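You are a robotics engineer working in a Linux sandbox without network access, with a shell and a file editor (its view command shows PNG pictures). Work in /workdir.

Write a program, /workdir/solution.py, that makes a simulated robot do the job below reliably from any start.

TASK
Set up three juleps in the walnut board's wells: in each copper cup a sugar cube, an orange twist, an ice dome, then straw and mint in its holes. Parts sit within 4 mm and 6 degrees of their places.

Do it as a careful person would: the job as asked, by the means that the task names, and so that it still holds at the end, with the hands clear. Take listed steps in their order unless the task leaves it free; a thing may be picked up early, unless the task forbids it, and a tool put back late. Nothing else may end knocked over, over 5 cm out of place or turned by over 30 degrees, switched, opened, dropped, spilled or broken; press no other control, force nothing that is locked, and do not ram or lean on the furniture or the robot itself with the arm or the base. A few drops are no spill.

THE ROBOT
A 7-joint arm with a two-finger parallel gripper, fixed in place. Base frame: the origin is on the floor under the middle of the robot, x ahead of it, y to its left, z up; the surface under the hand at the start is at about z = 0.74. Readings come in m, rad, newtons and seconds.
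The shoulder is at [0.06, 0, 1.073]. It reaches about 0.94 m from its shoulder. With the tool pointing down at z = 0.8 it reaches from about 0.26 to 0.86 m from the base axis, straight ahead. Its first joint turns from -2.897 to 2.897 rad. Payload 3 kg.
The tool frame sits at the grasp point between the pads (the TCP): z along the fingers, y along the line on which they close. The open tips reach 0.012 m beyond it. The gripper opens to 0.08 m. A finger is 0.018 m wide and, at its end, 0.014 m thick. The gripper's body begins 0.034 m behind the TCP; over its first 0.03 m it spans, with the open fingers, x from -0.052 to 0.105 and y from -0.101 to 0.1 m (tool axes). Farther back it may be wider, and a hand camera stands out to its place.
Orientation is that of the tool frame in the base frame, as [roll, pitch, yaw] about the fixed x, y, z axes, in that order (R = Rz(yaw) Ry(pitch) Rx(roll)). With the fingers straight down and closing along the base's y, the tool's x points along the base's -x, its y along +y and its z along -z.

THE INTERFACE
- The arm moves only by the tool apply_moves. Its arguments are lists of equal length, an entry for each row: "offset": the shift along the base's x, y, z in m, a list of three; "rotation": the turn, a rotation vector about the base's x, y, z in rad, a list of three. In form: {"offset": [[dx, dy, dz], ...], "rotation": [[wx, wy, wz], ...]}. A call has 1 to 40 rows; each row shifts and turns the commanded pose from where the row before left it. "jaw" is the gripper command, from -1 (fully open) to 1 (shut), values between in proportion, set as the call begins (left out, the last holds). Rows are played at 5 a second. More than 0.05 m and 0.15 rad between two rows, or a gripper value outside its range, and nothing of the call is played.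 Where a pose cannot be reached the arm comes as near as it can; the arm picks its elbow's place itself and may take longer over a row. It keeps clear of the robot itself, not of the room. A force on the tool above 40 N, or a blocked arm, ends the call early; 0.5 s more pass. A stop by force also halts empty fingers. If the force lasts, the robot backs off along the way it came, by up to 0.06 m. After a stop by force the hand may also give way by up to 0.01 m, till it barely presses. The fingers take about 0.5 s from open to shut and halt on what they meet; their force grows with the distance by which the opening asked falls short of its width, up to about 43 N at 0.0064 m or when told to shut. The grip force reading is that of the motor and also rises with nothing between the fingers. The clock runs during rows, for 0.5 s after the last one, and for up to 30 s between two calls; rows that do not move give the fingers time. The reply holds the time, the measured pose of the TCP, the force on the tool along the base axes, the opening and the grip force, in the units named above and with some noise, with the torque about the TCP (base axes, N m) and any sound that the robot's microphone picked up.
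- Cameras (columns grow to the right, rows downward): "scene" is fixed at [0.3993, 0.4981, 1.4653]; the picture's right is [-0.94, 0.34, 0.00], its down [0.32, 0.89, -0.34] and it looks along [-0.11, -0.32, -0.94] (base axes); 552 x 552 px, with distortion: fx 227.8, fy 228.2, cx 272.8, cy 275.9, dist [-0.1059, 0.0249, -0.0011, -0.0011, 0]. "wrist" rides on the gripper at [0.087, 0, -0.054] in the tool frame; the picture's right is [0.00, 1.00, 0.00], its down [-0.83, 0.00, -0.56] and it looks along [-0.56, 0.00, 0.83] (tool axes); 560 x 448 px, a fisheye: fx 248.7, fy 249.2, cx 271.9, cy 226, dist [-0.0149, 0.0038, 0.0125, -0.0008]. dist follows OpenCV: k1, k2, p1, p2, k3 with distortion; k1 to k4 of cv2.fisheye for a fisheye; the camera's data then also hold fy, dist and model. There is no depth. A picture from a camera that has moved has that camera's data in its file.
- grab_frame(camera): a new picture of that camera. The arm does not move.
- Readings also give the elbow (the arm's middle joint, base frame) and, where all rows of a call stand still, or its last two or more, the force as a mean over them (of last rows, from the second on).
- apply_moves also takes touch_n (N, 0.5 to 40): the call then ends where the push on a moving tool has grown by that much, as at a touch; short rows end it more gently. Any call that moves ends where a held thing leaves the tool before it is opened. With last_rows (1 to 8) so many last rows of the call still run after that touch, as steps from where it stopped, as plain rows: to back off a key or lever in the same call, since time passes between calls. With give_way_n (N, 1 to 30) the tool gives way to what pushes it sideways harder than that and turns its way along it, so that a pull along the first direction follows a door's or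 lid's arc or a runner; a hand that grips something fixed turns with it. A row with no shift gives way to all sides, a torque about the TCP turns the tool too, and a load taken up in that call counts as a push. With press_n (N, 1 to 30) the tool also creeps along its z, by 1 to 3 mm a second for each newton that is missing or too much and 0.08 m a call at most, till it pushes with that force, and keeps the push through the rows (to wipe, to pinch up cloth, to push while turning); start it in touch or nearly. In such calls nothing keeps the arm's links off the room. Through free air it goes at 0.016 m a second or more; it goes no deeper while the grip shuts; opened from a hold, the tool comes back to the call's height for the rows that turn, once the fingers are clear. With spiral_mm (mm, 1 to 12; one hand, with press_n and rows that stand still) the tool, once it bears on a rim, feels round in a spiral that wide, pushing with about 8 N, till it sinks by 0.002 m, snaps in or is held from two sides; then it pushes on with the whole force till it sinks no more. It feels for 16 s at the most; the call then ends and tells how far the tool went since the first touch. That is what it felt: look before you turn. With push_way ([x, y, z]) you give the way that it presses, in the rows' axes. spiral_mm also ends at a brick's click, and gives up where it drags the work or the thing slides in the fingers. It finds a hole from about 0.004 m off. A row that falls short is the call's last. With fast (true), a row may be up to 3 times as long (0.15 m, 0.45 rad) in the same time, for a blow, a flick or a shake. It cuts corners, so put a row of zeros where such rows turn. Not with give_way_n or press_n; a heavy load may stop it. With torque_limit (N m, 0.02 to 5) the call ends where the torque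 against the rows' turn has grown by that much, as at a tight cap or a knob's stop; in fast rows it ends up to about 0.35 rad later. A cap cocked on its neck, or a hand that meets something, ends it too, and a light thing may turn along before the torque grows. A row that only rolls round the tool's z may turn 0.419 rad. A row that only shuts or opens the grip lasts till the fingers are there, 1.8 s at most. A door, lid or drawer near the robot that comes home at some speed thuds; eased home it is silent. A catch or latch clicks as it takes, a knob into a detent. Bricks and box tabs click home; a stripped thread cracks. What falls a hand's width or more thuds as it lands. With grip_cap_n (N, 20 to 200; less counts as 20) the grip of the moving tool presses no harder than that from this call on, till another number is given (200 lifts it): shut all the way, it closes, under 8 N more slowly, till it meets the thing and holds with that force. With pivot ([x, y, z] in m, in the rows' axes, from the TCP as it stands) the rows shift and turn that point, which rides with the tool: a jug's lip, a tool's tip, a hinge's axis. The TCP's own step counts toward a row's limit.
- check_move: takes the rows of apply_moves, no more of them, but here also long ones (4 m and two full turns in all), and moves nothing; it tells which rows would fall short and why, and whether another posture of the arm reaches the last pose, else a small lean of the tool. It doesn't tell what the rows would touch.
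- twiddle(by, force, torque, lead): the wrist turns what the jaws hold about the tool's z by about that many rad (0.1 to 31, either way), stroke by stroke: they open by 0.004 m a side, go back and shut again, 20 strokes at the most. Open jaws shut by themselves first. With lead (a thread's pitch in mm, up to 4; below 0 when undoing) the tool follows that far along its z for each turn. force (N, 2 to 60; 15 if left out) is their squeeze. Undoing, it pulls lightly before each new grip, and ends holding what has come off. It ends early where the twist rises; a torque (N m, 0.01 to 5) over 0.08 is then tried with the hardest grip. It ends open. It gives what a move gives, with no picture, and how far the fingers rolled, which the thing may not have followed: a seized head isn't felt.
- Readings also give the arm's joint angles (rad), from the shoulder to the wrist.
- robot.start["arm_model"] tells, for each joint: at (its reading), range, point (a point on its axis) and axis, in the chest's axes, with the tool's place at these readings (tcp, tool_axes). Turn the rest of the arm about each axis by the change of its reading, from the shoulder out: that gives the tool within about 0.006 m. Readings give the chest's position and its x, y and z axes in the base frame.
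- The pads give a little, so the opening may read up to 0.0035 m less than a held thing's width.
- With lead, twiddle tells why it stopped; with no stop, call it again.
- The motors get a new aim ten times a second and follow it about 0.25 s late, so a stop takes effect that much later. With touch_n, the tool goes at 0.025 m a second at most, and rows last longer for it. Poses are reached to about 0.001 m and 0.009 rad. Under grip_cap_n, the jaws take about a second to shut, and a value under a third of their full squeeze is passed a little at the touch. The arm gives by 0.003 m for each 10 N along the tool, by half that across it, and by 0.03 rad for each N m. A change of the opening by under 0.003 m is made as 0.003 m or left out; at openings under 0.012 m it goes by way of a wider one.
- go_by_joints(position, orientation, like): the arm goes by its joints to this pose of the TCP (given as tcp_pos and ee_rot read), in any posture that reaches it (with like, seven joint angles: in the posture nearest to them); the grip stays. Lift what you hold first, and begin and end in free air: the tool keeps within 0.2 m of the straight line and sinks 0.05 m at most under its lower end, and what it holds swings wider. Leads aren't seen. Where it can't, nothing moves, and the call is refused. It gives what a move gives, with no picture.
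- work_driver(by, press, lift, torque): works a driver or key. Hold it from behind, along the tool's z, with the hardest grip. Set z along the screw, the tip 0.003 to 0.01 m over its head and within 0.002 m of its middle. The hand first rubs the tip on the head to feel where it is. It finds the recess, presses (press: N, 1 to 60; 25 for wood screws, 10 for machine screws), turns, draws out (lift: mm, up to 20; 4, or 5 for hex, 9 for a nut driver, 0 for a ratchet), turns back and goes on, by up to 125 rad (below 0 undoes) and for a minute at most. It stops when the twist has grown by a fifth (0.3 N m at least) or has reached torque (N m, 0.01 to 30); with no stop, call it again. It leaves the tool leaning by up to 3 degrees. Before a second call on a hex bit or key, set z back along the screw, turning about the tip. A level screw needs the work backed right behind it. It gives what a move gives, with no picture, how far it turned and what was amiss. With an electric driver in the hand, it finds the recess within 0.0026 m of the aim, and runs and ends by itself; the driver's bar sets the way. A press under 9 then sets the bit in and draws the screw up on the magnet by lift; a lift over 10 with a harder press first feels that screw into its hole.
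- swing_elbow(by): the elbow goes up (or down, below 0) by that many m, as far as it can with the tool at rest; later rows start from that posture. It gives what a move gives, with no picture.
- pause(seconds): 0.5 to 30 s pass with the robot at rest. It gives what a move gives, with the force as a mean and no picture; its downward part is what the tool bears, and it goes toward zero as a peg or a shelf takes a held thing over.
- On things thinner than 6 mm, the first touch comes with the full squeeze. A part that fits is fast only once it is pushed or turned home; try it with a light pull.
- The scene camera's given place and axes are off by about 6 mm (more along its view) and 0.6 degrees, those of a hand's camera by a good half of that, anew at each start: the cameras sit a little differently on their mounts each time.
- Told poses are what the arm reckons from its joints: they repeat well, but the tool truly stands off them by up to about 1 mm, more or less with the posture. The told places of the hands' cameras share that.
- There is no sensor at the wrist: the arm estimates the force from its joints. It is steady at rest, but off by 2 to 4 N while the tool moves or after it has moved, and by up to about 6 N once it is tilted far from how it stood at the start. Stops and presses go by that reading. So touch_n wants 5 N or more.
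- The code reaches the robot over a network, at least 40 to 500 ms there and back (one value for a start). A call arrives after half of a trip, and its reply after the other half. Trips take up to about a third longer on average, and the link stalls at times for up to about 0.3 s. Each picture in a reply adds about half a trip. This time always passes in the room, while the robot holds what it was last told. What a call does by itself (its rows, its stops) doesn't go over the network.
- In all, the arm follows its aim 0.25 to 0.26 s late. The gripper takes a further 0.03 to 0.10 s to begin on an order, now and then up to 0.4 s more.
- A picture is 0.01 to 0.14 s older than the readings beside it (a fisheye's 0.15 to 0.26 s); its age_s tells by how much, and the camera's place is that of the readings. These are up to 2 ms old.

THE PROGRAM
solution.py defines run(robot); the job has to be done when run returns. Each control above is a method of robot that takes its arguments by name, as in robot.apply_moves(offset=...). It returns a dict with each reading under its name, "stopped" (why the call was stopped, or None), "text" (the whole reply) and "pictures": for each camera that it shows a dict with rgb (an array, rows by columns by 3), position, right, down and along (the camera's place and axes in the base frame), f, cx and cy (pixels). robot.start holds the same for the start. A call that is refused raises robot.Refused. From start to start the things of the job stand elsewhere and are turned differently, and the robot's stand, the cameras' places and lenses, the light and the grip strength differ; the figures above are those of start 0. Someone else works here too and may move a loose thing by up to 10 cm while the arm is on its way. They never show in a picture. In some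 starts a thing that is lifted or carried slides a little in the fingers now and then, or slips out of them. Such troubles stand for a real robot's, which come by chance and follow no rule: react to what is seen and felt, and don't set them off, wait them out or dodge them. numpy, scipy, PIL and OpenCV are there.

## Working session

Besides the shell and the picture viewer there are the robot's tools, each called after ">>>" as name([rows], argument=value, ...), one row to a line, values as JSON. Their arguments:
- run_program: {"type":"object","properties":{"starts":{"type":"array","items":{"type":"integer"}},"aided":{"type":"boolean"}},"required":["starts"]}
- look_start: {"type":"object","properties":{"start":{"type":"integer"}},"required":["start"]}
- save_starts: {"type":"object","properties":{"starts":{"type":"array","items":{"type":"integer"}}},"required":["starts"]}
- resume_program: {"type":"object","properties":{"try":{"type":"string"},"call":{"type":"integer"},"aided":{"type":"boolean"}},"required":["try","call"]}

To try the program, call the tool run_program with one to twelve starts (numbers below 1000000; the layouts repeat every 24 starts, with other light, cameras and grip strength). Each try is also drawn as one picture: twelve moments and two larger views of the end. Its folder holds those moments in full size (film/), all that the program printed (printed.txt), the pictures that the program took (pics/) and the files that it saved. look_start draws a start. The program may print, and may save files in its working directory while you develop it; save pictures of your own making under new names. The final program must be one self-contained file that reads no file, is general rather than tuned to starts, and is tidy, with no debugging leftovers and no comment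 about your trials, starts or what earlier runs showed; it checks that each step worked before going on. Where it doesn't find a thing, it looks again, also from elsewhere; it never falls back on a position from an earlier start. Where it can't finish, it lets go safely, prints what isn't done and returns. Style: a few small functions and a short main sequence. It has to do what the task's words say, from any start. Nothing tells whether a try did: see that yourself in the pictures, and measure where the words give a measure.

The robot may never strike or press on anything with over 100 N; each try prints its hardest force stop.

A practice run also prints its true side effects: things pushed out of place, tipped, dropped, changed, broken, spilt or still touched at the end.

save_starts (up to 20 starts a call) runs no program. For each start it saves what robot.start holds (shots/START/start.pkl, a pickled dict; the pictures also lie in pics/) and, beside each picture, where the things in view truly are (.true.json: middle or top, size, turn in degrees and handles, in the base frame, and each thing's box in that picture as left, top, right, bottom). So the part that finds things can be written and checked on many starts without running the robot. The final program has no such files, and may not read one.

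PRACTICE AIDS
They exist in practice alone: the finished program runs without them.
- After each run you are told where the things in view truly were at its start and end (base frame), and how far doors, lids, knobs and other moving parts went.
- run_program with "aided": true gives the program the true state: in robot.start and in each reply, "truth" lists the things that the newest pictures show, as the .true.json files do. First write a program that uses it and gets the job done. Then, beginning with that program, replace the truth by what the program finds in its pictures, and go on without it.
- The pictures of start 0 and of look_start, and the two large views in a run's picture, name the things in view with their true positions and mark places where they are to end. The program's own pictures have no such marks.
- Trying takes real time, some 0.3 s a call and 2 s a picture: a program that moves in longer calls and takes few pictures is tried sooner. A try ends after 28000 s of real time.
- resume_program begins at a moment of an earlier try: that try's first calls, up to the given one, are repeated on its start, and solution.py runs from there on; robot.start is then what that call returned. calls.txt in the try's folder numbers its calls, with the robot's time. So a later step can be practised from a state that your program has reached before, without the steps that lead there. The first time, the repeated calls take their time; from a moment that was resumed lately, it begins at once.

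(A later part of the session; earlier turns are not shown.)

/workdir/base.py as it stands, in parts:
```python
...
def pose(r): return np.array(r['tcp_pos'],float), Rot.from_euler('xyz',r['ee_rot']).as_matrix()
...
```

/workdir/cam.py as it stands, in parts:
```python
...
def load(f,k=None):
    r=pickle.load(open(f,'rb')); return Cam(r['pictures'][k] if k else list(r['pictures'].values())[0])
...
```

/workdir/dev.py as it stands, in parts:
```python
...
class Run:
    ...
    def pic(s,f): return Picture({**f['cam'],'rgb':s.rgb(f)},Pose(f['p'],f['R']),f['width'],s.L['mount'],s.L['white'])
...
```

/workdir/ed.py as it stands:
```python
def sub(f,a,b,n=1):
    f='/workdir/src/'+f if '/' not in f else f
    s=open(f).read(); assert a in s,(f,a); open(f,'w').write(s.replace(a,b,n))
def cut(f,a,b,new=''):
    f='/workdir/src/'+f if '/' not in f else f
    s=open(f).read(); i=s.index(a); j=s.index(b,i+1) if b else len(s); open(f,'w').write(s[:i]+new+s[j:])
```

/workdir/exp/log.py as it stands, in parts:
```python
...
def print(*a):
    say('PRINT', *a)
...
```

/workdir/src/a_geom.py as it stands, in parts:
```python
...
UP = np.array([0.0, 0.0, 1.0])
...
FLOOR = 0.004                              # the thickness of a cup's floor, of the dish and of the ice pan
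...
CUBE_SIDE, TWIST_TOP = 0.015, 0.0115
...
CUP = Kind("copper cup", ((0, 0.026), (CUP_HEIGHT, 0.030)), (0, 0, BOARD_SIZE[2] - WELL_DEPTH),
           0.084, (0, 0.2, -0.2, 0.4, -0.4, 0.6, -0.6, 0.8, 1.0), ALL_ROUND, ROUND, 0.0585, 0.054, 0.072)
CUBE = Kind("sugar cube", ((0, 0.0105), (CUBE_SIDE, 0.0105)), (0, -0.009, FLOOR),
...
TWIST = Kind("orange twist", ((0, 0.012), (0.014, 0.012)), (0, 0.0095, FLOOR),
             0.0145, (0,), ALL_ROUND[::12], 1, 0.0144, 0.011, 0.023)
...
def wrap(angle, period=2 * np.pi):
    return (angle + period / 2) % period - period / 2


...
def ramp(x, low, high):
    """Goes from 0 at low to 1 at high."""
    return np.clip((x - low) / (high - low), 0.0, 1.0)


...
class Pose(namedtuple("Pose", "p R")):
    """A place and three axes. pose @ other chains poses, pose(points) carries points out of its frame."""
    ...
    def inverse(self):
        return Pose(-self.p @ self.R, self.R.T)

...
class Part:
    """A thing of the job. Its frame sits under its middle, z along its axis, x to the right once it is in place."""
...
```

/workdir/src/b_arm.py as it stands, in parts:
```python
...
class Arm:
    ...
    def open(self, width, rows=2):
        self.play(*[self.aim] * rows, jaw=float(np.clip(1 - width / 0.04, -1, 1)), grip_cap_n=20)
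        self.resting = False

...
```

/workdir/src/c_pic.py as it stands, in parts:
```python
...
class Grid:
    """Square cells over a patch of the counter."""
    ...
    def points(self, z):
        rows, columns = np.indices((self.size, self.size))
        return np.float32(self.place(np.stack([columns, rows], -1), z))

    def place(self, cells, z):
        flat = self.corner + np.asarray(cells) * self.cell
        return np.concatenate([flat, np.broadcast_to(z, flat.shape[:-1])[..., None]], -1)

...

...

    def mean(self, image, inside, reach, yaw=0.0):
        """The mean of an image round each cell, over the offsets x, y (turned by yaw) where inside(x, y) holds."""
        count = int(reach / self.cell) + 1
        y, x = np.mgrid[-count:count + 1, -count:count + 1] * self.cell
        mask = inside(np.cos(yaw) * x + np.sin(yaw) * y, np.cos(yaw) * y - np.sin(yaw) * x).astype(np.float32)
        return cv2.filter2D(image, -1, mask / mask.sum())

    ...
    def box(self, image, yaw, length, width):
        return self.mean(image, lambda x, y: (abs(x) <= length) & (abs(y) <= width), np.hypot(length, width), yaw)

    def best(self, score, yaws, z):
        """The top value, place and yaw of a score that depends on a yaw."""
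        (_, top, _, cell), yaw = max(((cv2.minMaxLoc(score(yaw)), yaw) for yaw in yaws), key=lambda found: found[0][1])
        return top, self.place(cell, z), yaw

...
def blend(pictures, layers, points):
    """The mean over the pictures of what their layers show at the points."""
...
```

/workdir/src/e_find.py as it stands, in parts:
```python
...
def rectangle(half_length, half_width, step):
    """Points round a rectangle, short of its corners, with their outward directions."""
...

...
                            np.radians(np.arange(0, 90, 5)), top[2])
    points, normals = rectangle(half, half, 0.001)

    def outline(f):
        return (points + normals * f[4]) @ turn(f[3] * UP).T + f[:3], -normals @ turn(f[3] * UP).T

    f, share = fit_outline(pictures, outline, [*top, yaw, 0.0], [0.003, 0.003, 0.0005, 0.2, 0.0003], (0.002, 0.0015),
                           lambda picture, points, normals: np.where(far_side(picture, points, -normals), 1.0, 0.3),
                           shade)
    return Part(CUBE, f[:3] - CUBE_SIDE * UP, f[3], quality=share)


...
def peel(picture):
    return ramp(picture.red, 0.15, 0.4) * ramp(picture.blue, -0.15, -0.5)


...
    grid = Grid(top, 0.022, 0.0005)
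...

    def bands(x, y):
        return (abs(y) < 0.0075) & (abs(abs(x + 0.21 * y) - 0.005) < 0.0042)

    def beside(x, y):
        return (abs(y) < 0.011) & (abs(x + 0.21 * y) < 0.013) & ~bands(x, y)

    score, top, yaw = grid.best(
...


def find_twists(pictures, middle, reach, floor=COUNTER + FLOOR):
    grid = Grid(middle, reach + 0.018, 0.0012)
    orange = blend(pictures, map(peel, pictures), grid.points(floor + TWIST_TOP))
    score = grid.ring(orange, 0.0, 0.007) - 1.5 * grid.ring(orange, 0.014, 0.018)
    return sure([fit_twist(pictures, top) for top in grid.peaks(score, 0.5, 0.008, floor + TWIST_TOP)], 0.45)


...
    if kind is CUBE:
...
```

View /workdir/v/a.png

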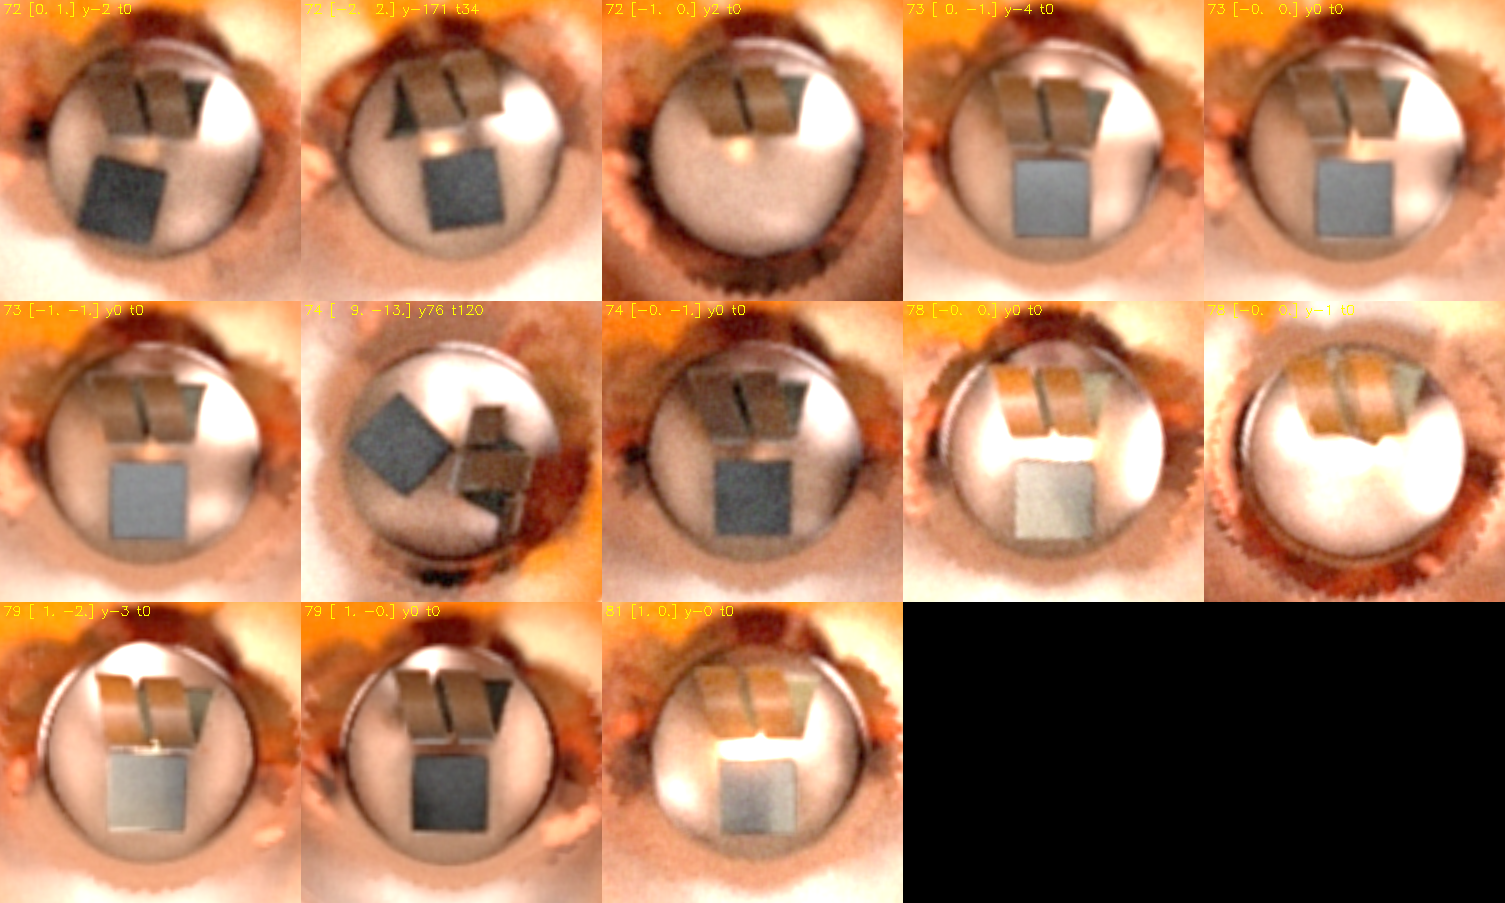

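```bash
cd /workdir && python - <<'E'
from ed import *
cut('e_find.py','def fit_cube(','    points, normals = rectangle(half','''def fit_cube(pictures, top, reach=0.005, shade=lambda p: p.gray):
    grid, half = Grid(top, reach + 0.015, 0.0005), CUBE_SIDE / 2
    gray, near = blend(pictures, map(shade, pictures), grid.points(top[2])), grid.round(top, reach)
    _, top, yaw = grid.best(lambda yaw: grid.box(gray, yaw, half, half) - grid.box(gray, yaw, 0.01, 0.01) + near,
                            np.radians(np.arange(0, 90, 5)), top[2])
''')
cut('e_find.py','def fit_twist(','def find_twists','''def fit_twist(pictures, top, shade=lambda p: peel(p) * np.minimum(p.gray / 0.5, 1.2), cup=None):
    """A twist by the two turns of its peel. They look the same from either end."""
    grid = Grid(top, 0.022, 0.0005)
    orange = blend(pictures, map(shade, pictures), grid.points(top[2])) * (grid.round(cup.foot, 0.022) if cup else 1)
    near = grid.round(top, 0.006)

    def bands(x, y):
        return (abs(y) < 0.0075) & (abs(abs(x + 0.21 * y) - 0.005) < 0.0042)

    def beside(x, y):
        return (abs(y) < 0.011) & (abs(x + 0.21 * y) < 0.013) & ~bands(x, y)

    score, top, yaw = grid.best(
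        lambda yaw: grid.mean(orange, bands, 0.015, yaw) - grid.mean(orange, beside, 0.019, yaw) + near,
        np.radians(np.arange(0, 180, 2)), top[2])
    return Part(TWIST, top - TWIST_TOP * UP, yaw, quality=score - 1)


''')
cut('e_find.py','def fit_in_cup',None,'''def fit_in_cup(kind, pictures, cup, seat):
    """The cube or twist on a cup's floor, where shade and copper dull its colours."""
    if kind is CUBE:
        return fit_cube(pictures, cup.pose((FLOOR + CUBE_SIDE) * UP), 0.017, lambda p: 0.5 * ramp(p.red, 0.4, 0.0))
    return fit_twist(pictures, seat(TWIST_TOP * UP), lambda p: ramp(-p.blue - 0.3 * p.red, 0.1, 0.3), cup)
''')
sub('c_pic.py','    def mean(self, image, inside','''    def round(self, middle, radius):
        """Tells which cells lie near a place."""
        return np.float32(np.linalg.norm(self.points(0.0)[..., :2] - middle[:2], axis=-1) < radius)

    def mean(self, image, inside''')
E
cat > t32.py <<'E'
from dev import *
R={}
for s,F,seat,t in pickle.load(open('/tmp/tw.pkl','rb')):
    r=R.setdefault(s,None) or Run(f'039_start{s}'); R[s]=r; P=[r.pic(f) for f in F]; seat=Pose(*seat); cup=Part(CUP,seat([0,-0.0095,-0.004]))
    q=fit_in_cup(TWIST,P,cup,seat); c=fit_in_cup(CUBE,P,cup,seat)
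    print(s,'q %.2f'%q.quality,(t['centre']-q.foot)[:2]@seat.R[:2,:2]*1e3,'dyaw %.0f'%np.degrees(wrap(np.radians(t['yaw'])-q.yaw,np.pi)),t['tilt'],'cube q %.2f'%c.quality,seat.inverse()(c.foot)[:2]*1e3)
import json
out=[]
for s in range(24):
    fs=glob.glob(f'shots/{s}/pics/*.true.json')
    T=[t for f in fs for t in (lambda j:j if isinstance(j,list) else j.get('things',j))(json.load(open(f)))]
    d=[t['yaw'] for t in T if 'dome' in t['name']]; w=[t['yaw'] for t in T if 'twist' in t['name']]
    out.append((s,[int(np.degrees(wrap(np.radians(x-d[0])))) for x in w][:3] if d else w))
print(out)
E
python t32.py
```

```text
72 q 0.25 [ 4.35 -2.92] dyaw -22 0 cube q 0.94 [ -5.4  -19.43]
72 q 0.38 [-2.36 -2.72] dyaw 9 34 cube q 0.96 [  2.46 -16.96]
72 q 0.50 [ 0.82 -0.23] dyaw 2 0 cube q 0.57 [13.48 -1.66]
73 q 0.34 [ 3.27 -0.04] dyaw 5 0 cube q 1.00 [ -0.58 -18.86]
73 q 0.29 [3.66 0.79] dyaw 17 0 cube q 0.92 [ -0.38 -18.65]
73 q 0.28 [-0.56  1.48] dyaw 77 0 cube q 0.99 [ -0.63 -19.17]
74 q 0.07 [ 4.67 -9.2 ] dyaw -59 120 cube q 0.93 [-10.14  -9.02]
74 q 0.18 [1.87 2.37] dyaw -43 0 cube q 1.00 [ -0.17 -18.49]
78 q 0.48 [ 0.81 -0.36] dyaw 2 0 cube q 0.92 [ -0.18 -19.12]
78 q 0.44 [ 1.68 -1.84] dyaw -7 0 cube q 0.50 [ 14.31 -12.6 ]
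79 q 0.48 [ 1.45 -0.24] dyaw -2 0 cube q 0.94 [ -0.93 -17.48]
79 q 0.38 [ 3.21 -1.32] dyaw 1 0 cube q 0.96 [ -0.32 -17.75]
81 q 0.41 [ 3.92 -2.18] dyaw -82 0 cube q 0.82 [  1.38 -18.37]
[(0, [-9, -2, 2]), (1, [2, 8, 13]), (2, [-26, -20, -13]), (3, [-11, -6, 0]), (4, [6, 13, 18]), (5, [-2, 2, 9]), (6, [0, 6, 13]), (7, [-6, 0, 6]), (8, [-11, -4, 0]), (9, [-4, 2, 8]), (10, [-2, 4, 9]), (11, [-4, 0, 6]), (12, [0, 6, 11]), (13, [0, 6, 13]), (14, [-2, 4, 9]), (15, [-9, -4, 2]), (16, [-38, -31, -26]), (17, [-11, -6, 0]), (18, [2, 8, 13]), (19, [2, 9, 15]), (20, [-2, 2, 9]), (21, [8, 13, 20]), (22, [-9, -2, 2]), (23, [-9, -4, 2])]
```

```bash
cd /workdir && ls && wc -l src/*.py exp/*.py && cat src/a_geom.py src/b_arm.py
```

```text
base.py
cam.py
data
dev.py
ed.py
exp
lg.sh
mk.sh
old
pics
runs
shots
solution.py
src
src_v1
start0
survey_prog.py
t1.py
t10.py
t11.py
t12.py
t13.py
t14.py
t15.py
t16.py
t2.py
t20.py
t21.py
t22.py
t23.py
t24.py
t25.py
t26.py
t27.py
t28.py
t29.py
t3.py
t30.py
t31.py
t32.py
t4.py
t5.py
t6.py
t7.py
t8.py
t9.py
tools_show.py
toy
v
vv.py
vw.py
   178 src/a_geom.py
   150 src/b_arm.py
   145 src/c_pic.py
    97 src/d_cal.py
   197 src/e_find.py
   188 src/f_stick.py
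   127 src/g_room.py
   106 src/h_plan.py
   166 src/i_hand.py
    86 src/j_count.py
   251 src/k_job.py
    30 exp/common.py
    54 exp/d1.py
    62 exp/e1.py
    11 exp/e2.py
    29 exp/e3.py
    18 exp/e4.py
    19 exp/e5.py
    46 exp/e6.py
    13 exp/e7.py
    11 exp/h.py
    23 exp/l1.py
    19 exp/l2.py
    45 exp/l3.py
    84 exp/log.py
    15 exp/m1.py
    23 exp/m2.py
    21 exp/m3.py
    24 exp/m4.py
    33 exp/m5.py
    22 exp/s1.py
    18 exp/s2.py
    19 exp/s3.py
    16 exp/s4.py
    62 exp/x.py
  2408 total
"""Sets up three juleps in the walnut board's wells, as the recipe card shows them.

The hand camera surveys the counter and finds the parts. Each part is then looked at closely, gripped in
a way that keeps the hand clear at both ends, put in its place and checked there.
"""
from collections import namedtuple
from contextlib import suppress
from copy import copy
from itertools import product

import cv2
import numpy as np
from scipy import ndimage
from scipy.optimize import least_squares
from scipy.spatial.transform import Rotation

UP = np.array([0.0, 0.0, 1.0])
TOOL_DOWN = np.diag([-1.0, 1.0, -1.0])
LENS = np.array([0.087, 0.0, -0.054])      # the hand camera's nominal place in the tool frame
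PAD = (0.009, 0.0092, 0.0094)              # a finger pad's half width, thickness and reach beyond the TCP
FINGERTIP = 0.012

COUNTER = 0.74
FLOOR = 0.004                              # the thickness of a cup's floor, of the dish and of the ice pan
BOARD_SIZE = (0.135, 0.0475, 0.022)        # half length, half width, height
WELL_PITCH, WELL_RADIUS, WELL_DEPTH = 0.088, 0.0264, 0.010
CUP_HEIGHT, CUP_MOUTH = 0.095, 0.0282
HOLE_HEIGHT, HOLE_DEPTH, HOLE_OFFSET, HOLE_RADIUS = 0.078, 0.056, 0.0125, 0.0041
CUBE_SIDE, TWIST_TOP = 0.015, 0.0115
STICK, CROWN = 0.1245, 0.110               # the length of a straw or stalk; where a stalk's leaves sit
STRAW_RADIUS, STEM_RADIUS = 0.0035, 0.0022

# outline: (height, radius) pairs. seat: where its foot belongs, in the frame of what carries it.
# grip: the height at which it is held. tilts: of the tool against its axis, the best first.
# sides: the yaws at which it can be gripped. turns: in how many positions round its axis it looks the same.
# width: between the pads. pinch: the opening asked to hold it. opening: to reach round it.
Kind = namedtuple("Kind", "name outline seat grip tilts sides turns width pinch opening")
ROUND = 24
ALL_ROUND = tuple(np.arange(ROUND) * 2 * np.pi / ROUND)
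BOARD = Kind("walnut board", None, None, None, None, None, 2, None, None, None)
CUP = Kind("copper cup", ((0, 0.026), (CUP_HEIGHT, 0.030)), (0, 0, BOARD_SIZE[2] - WELL_DEPTH),
           0.084, (0, 0.2, -0.2, 0.4, -0.4, 0.6, -0.6, 0.8, 1.0), ALL_ROUND, ROUND, 0.0585, 0.054, 0.072)
CUBE = Kind("sugar cube", ((0, 0.0105), (CUBE_SIDE, 0.0105)), (0, -0.009, FLOOR),
            0.0178, (0,), ALL_ROUND[::6], 4, 0.0144, 0.011, 0.024)
TWIST = Kind("orange twist", ((0, 0.012), (0.014, 0.012)), (0, 0.0095, FLOOR),
             0.0145, (0,), ALL_ROUND[::12], 1, 0.0144, 0.011, 0.023)
DOME = Kind("ice dome", ((0, 0.023), (0.05, 0.026), (0.052, 0.029), (0.066, 0.026), (0.076, 0.016), (0.08, 0.003)),
            (0, 0, 0.045), 0.056, (0, 0.15, -0.15, 0.3, -0.3, 0.55, 0.8, 1.0), ALL_ROUND[1::2], 2, 0.056, 0.051, 0.068)
STRAW = Kind("straw", ((0, STRAW_RADIUS), (STICK, STRAW_RADIUS)), (HOLE_OFFSET, 0, HOLE_HEIGHT - HOLE_DEPTH),
             0.113, (0, 0.2, -0.15, 0.4, 0.6), ALL_ROUND, ROUND, 0.007, 0.0069, 0.018)
MINT = Kind("mint stalk", ((0, STEM_RADIUS), (0.098, STEM_RADIUS), (0.104, 0.013), (CROWN, 0.0165), (0.118, 0.013),
                           (STICK, 0.003)), (-HOLE_OFFSET, 0, HOLE_HEIGHT - HOLE_DEPTH),
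            CROWN, (0, 0.3, 0.75, 0.9, 0.62, 1.1, 1.3, 1.45), ALL_ROUND, ROUND, 0.030, 0.026, 0.042)
KINDS = (BOARD, CUP, CUBE, TWIST, DOME, STRAW, MINT)


# ------------------------------------------------------------------ geometry

def unit(v):
    v = np.asarray(v, float)
    return v / (np.linalg.norm(v, axis=-1, keepdims=True) + 1e-12)


def turn(vector):
    return cv2.Rodrigues(np.asarray(vector, float))[0]


def turn_vector(matrix):
    return Rotation.from_matrix(matrix).as_rotvec()


def wrap(angle, period=2 * np.pi):
    return (angle + period / 2) % period - period / 2


def heading(angle):
    return np.array([np.cos(angle), np.sin(angle), 0.0])


def bearing(v):
    return np.arctan2(v[1], v[0])


def at_height(p, z):
    return np.array([p[0], p[1], z])


def apart(a, b):
    """Distance between two places, seen from above."""
    return np.hypot(a[0] - b[0], a[1] - b[1])


def facing(yaw, tilt=0.0):
    """Tool axes with the fingers down, the camera looking along yaw, and the fingers tilted that way."""
    return turn(yaw * UP) @ turn([0.0, -tilt, 0.0]) @ TOOL_DOWN


def swing(a, b):
    """The shortest rotation vector that turns direction a into direction b."""
    axis = np.cross(a, b)
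    return unit(axis) * np.arctan2(np.linalg.norm(axis), np.dot(a, b))


def ramp(x, low, high):
    """Goes from 0 at low to 1 at high."""
    return np.clip((x - low) / (high - low), 0.0, 1.0)


def circle(count):
    """Level directions all round."""
    angles = np.arange(count) * 2 * np.pi / count
    return np.c_[np.cos(angles), np.sin(angles), np.zeros(count)]


def ring_round(way, radius):
    """Eight offsets round a direction."""
    return radius * circle(8) @ turn(swing(UP, way)).T


def box_skin(low, high, step):
    """Points on the faces of a box."""
    axes = [np.linspace(a, b, int(abs(b - a) / step) + 2) for a, b in zip(low, high)]
    points = np.stack(np.meshgrid(*axes), -1).reshape(-1, 3)
    return points[((points == low) | (points == high)).any(1)]


def thinned(points, cell):
    """One point from each small cube of space."""
    return points[np.unique(np.round(points / cell) @ [1e8, 1e4, 1.0], return_index=True)[1]]


class Pose(namedtuple("Pose", "p R")):
    """A place and three axes. pose @ other chains poses, pose(points) carries points out of its frame."""

    def __matmul__(self, other):
        return Pose(self.p + self.R @ other.p, self.R @ other.R)

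    def __call__(self, points):
        return self.p + np.asarray(points) @ self.R.T

    def inverse(self):
        return Pose(-self.p @ self.R, self.R.T)

    def shifted(self, by):
        return Pose(self.p + by, self.R)

    def backed(self, by):
        return self.shifted(-by * self.R[:, 2])

    def spun(self, angle):
        return Pose(self.p, self.R @ turn(angle * UP))


class Part:
    """A thing of the job. Its frame sits under its middle, z along its axis, x to the right once it is in place."""

    def __init__(self, kind, foot, yaw=0.0, way=UP, quality=1.0):
        self.kind, self.quality = kind, quality
        self.pose = Pose(np.array(foot, float), turn(swing(UP, way)) @ turn(yaw * UP))

    foot = property(lambda self: self.pose.p)
    way = property(lambda self: self.pose.R[:, 2])
    yaw = property(lambda self: bearing(self.pose.R[:, 0]))
    middle = property(lambda self: self.pose(UP * (self.kind.outline[-1][0] / 2 if self.kind.outline else 0.0)))

    def face(self, yaw):
        """Of the positions in which it looks the same, takes the one nearest to yaw."""
        self.pose = self.pose.spun(yaw + wrap(self.yaw - yaw, 2 * np.pi / self.kind.turns) - self.yaw)
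        return self


def skin(kind, step=0.0015):
    """Points on the surface of a thing, in its own frame."""
    if kind is BOARD:
        return box_skin([-BOARD_SIZE[0], -BOARD_SIZE[1], BOARD_SIZE[2]], BOARD_SIZE, step)
    corners = np.array([(0.0, 0.0), *kind.outline, (kind.outline[-1][0], 0.0)])
    rings = np.vstack([np.linspace(a, b, int(np.linalg.norm(b - a) / step) + 2) for a, b in zip(corners, corners[1:])])
    return np.vstack([height * UP + radius * circle(int(2 * np.pi * radius / step) + 3) for height, radius in rings])


# ------------------------------------------------------------------ the arm

class Kinematics:
    """The arm's joints, to tell beforehand which poses it can reach."""

    def __init__(self, start):
        model = start["arm_model"]
        chest = np.array(start["chest position"])
        self.zero = np.array(model["at"])
        self.limits = np.array(model["range"])
        self.points = np.array(model["point"]) + chest
        self.axes = unit(model["axis"])
        self.tcp = np.array(model["tcp"]) + chest
        self.tool = Rotation.from_euler("xyz", start["ee_rot"]).as_matrix()
        self.shoulder = self.points[0]

    def forward(self, q):
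        R, t, points, axes = np.eye(3), np.zeros(3), [], []
        for point, axis, angle in zip(self.points, self.axes, q - self.zero):
            points.append(R @ point + t)
            axes.append(R @ axis)
            R = R @ turn(axis * angle)
            t = points[-1] - R @ point
        return R @ self.tcp + t, R @ self.tool, np.array(points), np.array(axes)

    def azimuth(self, p):
        return bearing(p - self.shoulder)

    def split(self, pose):
        """A tool orientation as its lean from straight down and a yaw within the last joint's range."""
        lean = swing(-UP, pose.R[:, 2])
        yaw = bearing(-(turn(-lean) @ pose.R)[:, 0])
        middle = self.azimuth(pose.p) - self.limits[6].mean()
        return lean, middle + wrap(yaw - middle)

    def swivel(self, q):
        """How far the elbow is swung aside from its highest place."""
        shoulder, elbow, wrist = self.forward(q)[2][[0, 3, 4]]
        normal = unit(np.cross(wrist - shoulder, elbow - shoulder))
        return np.arcsin(abs(normal[2]) / np.hypot(*unit(wrist - shoulder)[:2]) / 1.001)

    def forearm(self, q):
        """Points round the forearm, whose wrist end bulges to one side."""
        _, _, points, axes = self.forward(q)
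        rim = 0.056 * circle(16) @ turn(swing(UP, axes[5])).T
        return np.vstack([points[4] - back * axes[4] + side * axes[5] + rim
                          for back in (0.0, 0.07, 0.14, 0.21) for side in (-0.05, 0.0, 0.065, 0.13)])

    def solve(self, pose):
        """Elbow-up joint angles for a pose, or None where it lies out of easy reach."""
        low, high = self.limits[:, 0] + 0.06, self.limits[:, 1] - 0.06
        low[2:4], high[2] = (-0.1, 0.56), 0.1
        azimuth = self.azimuth(pose.p)
        q = np.array([azimuth, 0.4, 0.0, 1.9, 0.0, 0.8, azimuth - self.split(pose)[1]])
        for _ in range(60):
            q = np.clip(q, low, high)
            here, axes_now, points, axes = self.forward(q)
            error = np.r_[pose.p - here, 0.3 * turn_vector(pose.R @ axes_now.T)]
            if np.linalg.norm(error) < 5e-4:
                return q
            J = np.vstack([np.cross(axes, here - points).T, 0.3 * axes.T])
            step = J.T @ np.linalg.solve(J @ J.T + 2e-4 * np.eye(6), error)
            J[:, ((q <= low) & (step < 0)) | ((q >= high) & (step > 0))] = 0.0
            step = J.T @ np.linalg.solve(J @ J.T + 2e-4 * np.eye(6), error)
            q = q + step * min(1.0, 0.4 / (np.abs(step).max() + 1e-9))
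        return None


class Arm:
    """Moves the tool to absolute poses and keeps the newest readings."""

    def __init__(self, robot):
        self.robot = robot
        self.joints = Kinematics(robot.start)
        self.read(robot.start)
        self.aim, self.resting = self.pose, False

    def read(self, reply):
        self.pose = Pose(np.array(reply["tcp_pos"]), Rotation.from_euler("xyz", reply["ee_rot"]).as_matrix())
        self.q, self.stopped = np.array(reply["joint angles"]), reply.get("stopped")
        self.width, self.squeeze = reply["grip_width"], reply["finger_force"]

    def steps(self, start, end, stride):
        """Poses from start to end, near enough to each other to be rows."""
        (lean0, yaw0), (lean1, yaw1) = self.joints.split(start), self.joints.split(end)
        angle = np.linalg.norm(lean1 - lean0) + abs(yaw1 - yaw0)
        count = int(np.ceil(max(np.linalg.norm(end.p - start.p) / stride, angle / 0.14, 1)))
        return [Pose(start.p + (end.p - start.p) * s,
                     turn(lean0 + (lean1 - lean0) * s) @ facing(yaw0 + (yaw1 - yaw0) * s))
                for s in np.arange(1, count + 1) / count]

    def miss(self):
        """How far the tool stands from its aim, a turn of a tenth of a radian counting as a centimetre."""
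        return max(np.linalg.norm(self.pose.p - self.aim.p), 0.1 * np.linalg.norm(turn_vector(self.pose.R @ self.aim.R.T)))

    def play(self, *poses, stride=0.04, **options):
        """Sends the rows that lead through the poses; tells whether they all ran."""
        path = [self.aim]
        for pose in poses:
            path += self.steps(path[-1], pose, stride)
        self.resting = len(poses) > 2 and poses[-1] is poses[-3]
        for first in range(0, len(path) - 1, 40):
            part = path[first:first + 41]
            self.read(self.robot.apply_moves(
                offset=[(b.p - a.p).tolist() for a, b in zip(part, part[1:])],
                rotation=[turn_vector(b.R @ a.R.T).tolist() for a, b in zip(part, part[1:])], **options))
            self.aim = part[-1]
            if self.stopped or self.miss() > 0.012:
                self.aim, self.resting = self.pose, False
                return False
        return True

    def move(self, *poses, **options):
        """Goes through the poses, making up for a small shortfall; tells whether the last one was reached."""
        for _ in range(3):
            if not self.play(*poses, **options):
                return False
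            if self.miss() < 0.002:
                return True
            self.aim, poses = self.pose, poses[-1:]
        return False

    def feel(self, *poses):
        """Goes slowly through the poses; tells whether it got there without touching anything."""
        return self.play(*poses, touch_n=6)

    def rest(self):
        if not self.resting:
            self.play(self.aim, self.aim, self.aim)

    def open(self, width, rows=2):
        self.play(*[self.aim] * rows, jaw=float(np.clip(1 - width / 0.04, -1, 1)), grip_cap_n=20)
        self.resting = False

    def by_joints(self, pose):
        """Goes to a pose in free air and takes the elbow-up posture there."""
        like = self.joints.solve(pose)
        if like is not None:
            with suppress(self.robot.Refused):
                self.read(self.robot.go_by_joints(position=pose.p.tolist(), like=like.tolist(),
                                                  orientation=Rotation.from_matrix(pose.R).as_euler("xyz").tolist()))
                self.aim, self.resting = self.pose, False

    def raise_elbow(self):
        if self.joints.swivel(self.q) > 0.15:
            with suppress(self.robot.Refused):
                self.read(self.robot.swing_elbow(by=0.2))
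                self.move(self.aim)
```

```bash
cd /workdir && cat src/c_pic.py src/d_cal.py
```

```text
# ------------------------------------------------------------------ pictures

def told_axes(data):
    """A camera's right, down and along, as rows."""
    return Rotation.from_matrix([data["right"], data["down"], data["along"]]).as_matrix()


class Picture:
    """A picture of the hand camera, with the mapping between its pixels and the room."""

    def __init__(self, data, tool, width, mount, white):
        self.rgb, white = np.asarray(data["rgb"], np.uint8), np.float32(white)
        tones = np.log(cv2.GaussianBlur(np.float32(self.rgb), (0, 0), 0.6) / white + 0.04)
        self.layers = np.float16([(self.rgb / white).mean(2), tones.mean(2),
                                  tones[..., 0] - tones[..., 1], tones[..., 2] - tones[..., 1]])
        self.tool, self.width = tool, width
        self.told_place, self.told_axes = np.array(data["position"], float), told_axes(data)
        self.K = np.array([[data["f"], 0, data["cx"]], [0, data["fy"], data["cy"]], [0, 0, 1.0]])
        self.dist = np.array(data["dist"], float)
        self.remount(mount)
        self.free = self.free_pixels()

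    gray = property(lambda self: np.float32(self.layers[0]))
    light = property(lambda self: np.float32(self.layers[1]))
    red = property(lambda self: np.float32(self.layers[2]))
    blue = property(lambda self: np.float32(self.layers[3]))

    def remount(self, mount):
        """Applies the camera's measured offset from its told place: a turn and a shift in its own axes."""
        self.axes = turn(mount[:3]) @ self.told_axes
        self.place = self.told_place + mount[3:] @ self.told_axes

    def pixels(self, points):
        v = (np.asarray(points, np.float32) - np.float32(self.place)) @ np.float32(self.axes.T)
        r = np.hypot(v[..., 0], v[..., 1]) + 1e-9
        a = np.arctan2(r, v[..., 2])
        a2, k = a * a, np.float32(self.dist)
        scale = a * (1 + a2 * (k[0] + a2 * (k[1] + a2 * (k[2] + a2 * k[3])))) / r
        scale = np.where(a < 1.4, scale, 10 / r)
        return v[..., :2] * scale[..., None] * np.float32(self.K.diagonal()[:2]) + np.float32(self.K[:2, 2])

    def own_rays(self, pixels):
        flat = cv2.fisheye.undistortPoints(np.array(pixels, float).reshape(-1, 1, 2), self.K, self.dist)
        return unit(np.c_[flat.reshape(-1, 2), np.ones(len(flat))]).reshape(np.shape(pixels)[:-1] + (3,))

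    def rays(self, pixels):
        return self.own_rays(pixels) @ self.axes

    def on_level(self, pixels, z):
        rays = self.rays(pixels)
        return self.place + rays * (z - self.place[2]) / np.minimum(rays[..., 2:], -1e-3)

    def cover(self, mask, points):
        """Clears the pixels behind a convex body."""
        outline = cv2.convexHull(np.round(self.pixels(np.asarray(points))).astype(np.int32))
        cv2.fillConvexPoly(mask, outline, 0)

    def free_pixels(self):
        """The pixels that show the room: inside the lens circle and not hidden by the hand."""
        rows, columns = np.indices(self.rgb.shape[:2])
        radius = np.hypot(columns - self.K[0, 2], rows - self.K[1, 2])
        mask = (radius < 1.08 * self.K[0, 0]).astype(np.uint8)
        edge = self.pixels(self.tool([[0.021, y, -0.030] for y in np.linspace(-0.14, 0.14, 29)]))
        mask[rows > np.interp(columns, edge[:, 0], edge[:, 1])] = 0
        for side in (-1, 1):
            for part in ([(0.014, -0.002, 0.016), (-0.012, -0.002, 0.018)],
                         [(-0.004, -0.002, 0.016), (-0.024, 0.002, 0.028), (-0.036, 0.002, 0.028)]):
                self.cover(mask, self.tool([[x, side * (self.width / 2 + y), z] for z, *ys in part
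                                                 for y in ys for x in (-0.012, 0.012)]))
        mask[[0, -1]] = mask[:, [0, -1]] = 0
        return mask

    def view_of(self, points):
        """Where the points show, and how much this picture counts there."""
        pixels, offset = self.pixels(points), np.float32(self.place) - np.asarray(points, np.float32)
        square = (offset ** 2).sum(-1)
        return pixels, self.at(self.free, pixels) * np.maximum(offset[..., 2], 0.0) ** 2 / square ** 2

    @staticmethod
    def at(image, pixels):
        flat = pixels.reshape(-1, 2).astype(np.float32)
        padded = np.resize(flat, (-(-len(flat) // 256), 256, 2))
        values = cv2.remap(image, padded, None, cv2.INTER_LINEAR)
        return values.reshape((-1,) + image.shape[2:])[:len(flat)].reshape(pixels.shape[:-1] + image.shape[2:])


class Grid:
    """Square cells over a patch of the counter."""

    def __init__(self, middle, reach, cell):
        self.cell = cell
        self.size = 2 * int(round(reach / cell)) + 1
        self.corner = np.array(middle[:2]) - cell * (self.size // 2)

    def points(self, z):
        rows, columns = np.indices((self.size, self.size))
        return np.float32(self.place(np.stack([columns, rows], -1), z))

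    def place(self, cells, z):
        flat = self.corner + np.asarray(cells) * self.cell
        return np.concatenate([flat, np.broadcast_to(z, flat.shape[:-1])[..., None]], -1)

    def cells(self, points):
        return (np.asarray(points)[..., :2] - self.corner) / self.cell

    def round(self, middle, radius):
        """Tells which cells lie near a place."""
        return np.float32(np.linalg.norm(self.points(0.0)[..., :2] - middle[:2], axis=-1) < radius)

    def mean(self, image, inside, reach, yaw=0.0):
        """The mean of an image round each cell, over the offsets x, y (turned by yaw) where inside(x, y) holds."""
        count = int(reach / self.cell) + 1
        y, x = np.mgrid[-count:count + 1, -count:count + 1] * self.cell
        mask = inside(np.cos(yaw) * x + np.sin(yaw) * y, np.cos(yaw) * y - np.sin(yaw) * x).astype(np.float32)
        return cv2.filter2D(image, -1, mask / mask.sum())

    def ring(self, image, inner, outer):
        return self.mean(image, lambda x, y: (np.hypot(x, y) >= inner) & (np.hypot(x, y) <= outer), outer)

    def box(self, image, yaw, length, width):
        return self.mean(image, lambda x, y: (abs(x) <= length) & (abs(y) <= width), np.hypot(length, width), yaw)

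    def best(self, score, yaws, z):
        """The top value, place and yaw of a score that depends on a yaw."""
        (_, top, _, cell), yaw = max(((cv2.minMaxLoc(score(yaw)), yaw) for yaw in yaws), key=lambda found: found[0][1])
        return top, self.place(cell, z), yaw

    def peaks(self, score, least, spacing, z, most=12):
        """The places of a score's local maxima, the highest first."""
        top = ndimage.maximum_filter(score, int(2 * spacing / self.cell) + 1)
        cells = np.argwhere((score >= top) & (score > least))
        cells = cells[np.argsort(-score[tuple(cells.T)])]
        return [self.place(cell[::-1], z) for cell in cells[:most]]


def blend(pictures, layers, points):
    """The mean over the pictures of what their layers show at the points."""
    total = weights = 0.0
    for picture, layer in zip(pictures, layers):
        pixels, weight = picture.view_of(points)
        weight = weight[..., None] if layer.ndim == 3 else weight
        total, weights = total + picture.at(layer, pixels) * weight, weights + weight
    return np.float32(total / (weights + 1e-3))


# ------------------------------------------------------------------ the camera's mount

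def matched_pixels(pictures):
    """Pixel pairs that show the same spot in two pictures, as (first, second, pixels, pixels)."""
    sift, features, pairs = cv2.SIFT_create(1500, contrastThreshold=0.015), [], []
    for picture in pictures:
        grid = Grid(picture.on_level(picture.K[:2, 2], COUNTER), 0.42, 0.0012)
        pixels = picture.pixels(grid.points(COUNTER))
        gray = np.uint8(picture.at(picture.rgb, pixels).mean(2))
        mask = cv2.erode(picture.at(picture.free, pixels), np.ones((11, 11)))
        keys, codes = sift.detectAndCompute(gray, mask)
        spots = grid.place(np.reshape([key.pt for key in keys], (-1, 2)) - 0.25, COUNTER)
        features.append((picture.pixels(spots), codes))
    for i, j in zip(*np.triu_indices(len(pictures), 1)):
        if min(len(features[i][0]), len(features[j][0])) > 10:
            matches = cv2.BFMatcher().knnMatch(features[i][1], features[j][1], 2)
            good = np.array([(a.queryIdx, a.trainIdx) for a, b in matches if a.distance < 0.7 * b.distance])
            if len(good) > 10 and np.linalg.norm(pictures[i].place - pictures[j].place) > 0.05:
                pairs.append((pictures[i], pictures[j], features[i][0][good[:, 0]], features[j][0][good[:, 1]]))
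    return pairs


def crossing(place_a, rays_a, place_b, rays_b):
    """Where pairs of rays pass each other, and how far apart, as an angle."""
    normal = np.cross(rays_a, rays_b)
    square = (normal ** 2).sum(-1) + 1e-9
    along_a = (np.cross(place_b - place_a, rays_b) * normal).sum(-1) / square
    along_b = (np.cross(place_b - place_a, rays_a) * normal).sum(-1) / square
    points = (place_a + along_a[..., None] * rays_a + place_b + along_b[..., None] * rays_b) / 2
    return points, ((place_b - place_a) * normal).sum(-1) / np.sqrt(square) / np.hypot(along_a, along_b)


def step_edge(profile):
    """Where a profile rises most steeply, in samples."""
    slope = ndimage.gaussian_filter1d(profile, 3.0, order=1)
    return float(np.argmax(slope))


def pad_marks(pictures):
    """Pixels on the outer edge and on the tip of each finger's dark pad."""
    picture = pictures[0]
    image = np.percentile([p.rgb.mean(2) for p in pictures], 70, axis=0).astype(np.float32)
    span, marks = np.arange(-0.007, 0.007, 0.0001), []
    for side in (-1, 1):
        y, z = np.meshgrid(picture.width / 2 + PAD[1] + span, PAD[2] + span)
        spots = picture.pixels(picture.tool(np.stack([0 * y + PAD[0], side * y, z], -1)))
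        patch = picture.at(image, spots)
        outer = step_edge(patch[10:45].mean(0))
        inside = max(int(outer) - 35, 15)
        tip = step_edge(patch[:, inside - 15:inside + 15].mean(1))
        marks.append((side, spots[30, int(outer)], spots[int(tip), inside]))
    return marks


def calibrate(pictures):
    """The camera's offset on its mount, from spots seen in several pictures and from the finger pads."""
    pairs = [(a, a.own_rays(u), b, b.own_rays(v)) for a, b, u, v in matched_pixels(pictures)]
    first, marks = pictures[0], pad_marks(pictures)

    def meetings(mount):
        for picture in pictures:
            picture.remount(mount)
        found = [crossing(a.place, u @ a.axes, b.place, v @ b.axes) for a, u, b, v in pairs]
        return np.vstack([f[0] for f in found]), np.concatenate([f[1] for f in found])

    def on_pad(pixel):
        lens, ray = first.tool.inverse()(first.place), first.rays(pixel) @ first.tool.R
        return lens + ray * (PAD[0] - lens[0]) / ray[0]

    def misfit(mount):
        gaps = meetings(mount)[1][likely]
        pads = [(side * on_pad(outer)[1] - first.width / 2 - PAD[1], on_pad(tip)[2] - PAD[2])
                for side, outer, tip in marks]
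        return np.r_[250 * gaps, np.repeat(1000 * np.ravel(pads), 10), mount / 0.02]

    points, gaps = meetings(np.zeros(6))
    likely = (np.abs(gaps) < 0.04) & (np.abs(points[:, 2] - COUNTER - 0.12) < 0.16)
    mount = least_squares(misfit, np.zeros(6), loss="cauchy", f_scale=0.4, x_scale=0.001).x
    meetings(mount)
    return mount


def tool_from_camera(sights):
    """From pairs of the tool's coarse and the camera's fine axes: the turn between them, and the former's bias."""
    mean = Rotation.from_matrix([camera @ tool for tool, camera in sights]).mean().as_matrix()
    gaps = np.ravel([turn_vector(tool @ mean.T @ camera) for tool, camera in sights])
    shares = np.linalg.lstsq(np.vstack([np.c_[tool, np.eye(3)] for tool, _ in sights]), gaps, rcond=0.01)[0]
    return mean @ turn(shares[:3]), turn(shares[3:])


def white_of(frames):
    """The colour of the counter's marble in this light."""
    colours = np.vstack([np.reshape(frame["rgb"], (-1, 3))[::17] for frame in frames]).astype(float)
    level = colours.mean(1)
    return np.median(colours[(level > np.percentile(level, 55)) & (level < np.percentile(level, 90))], axis=0)
```

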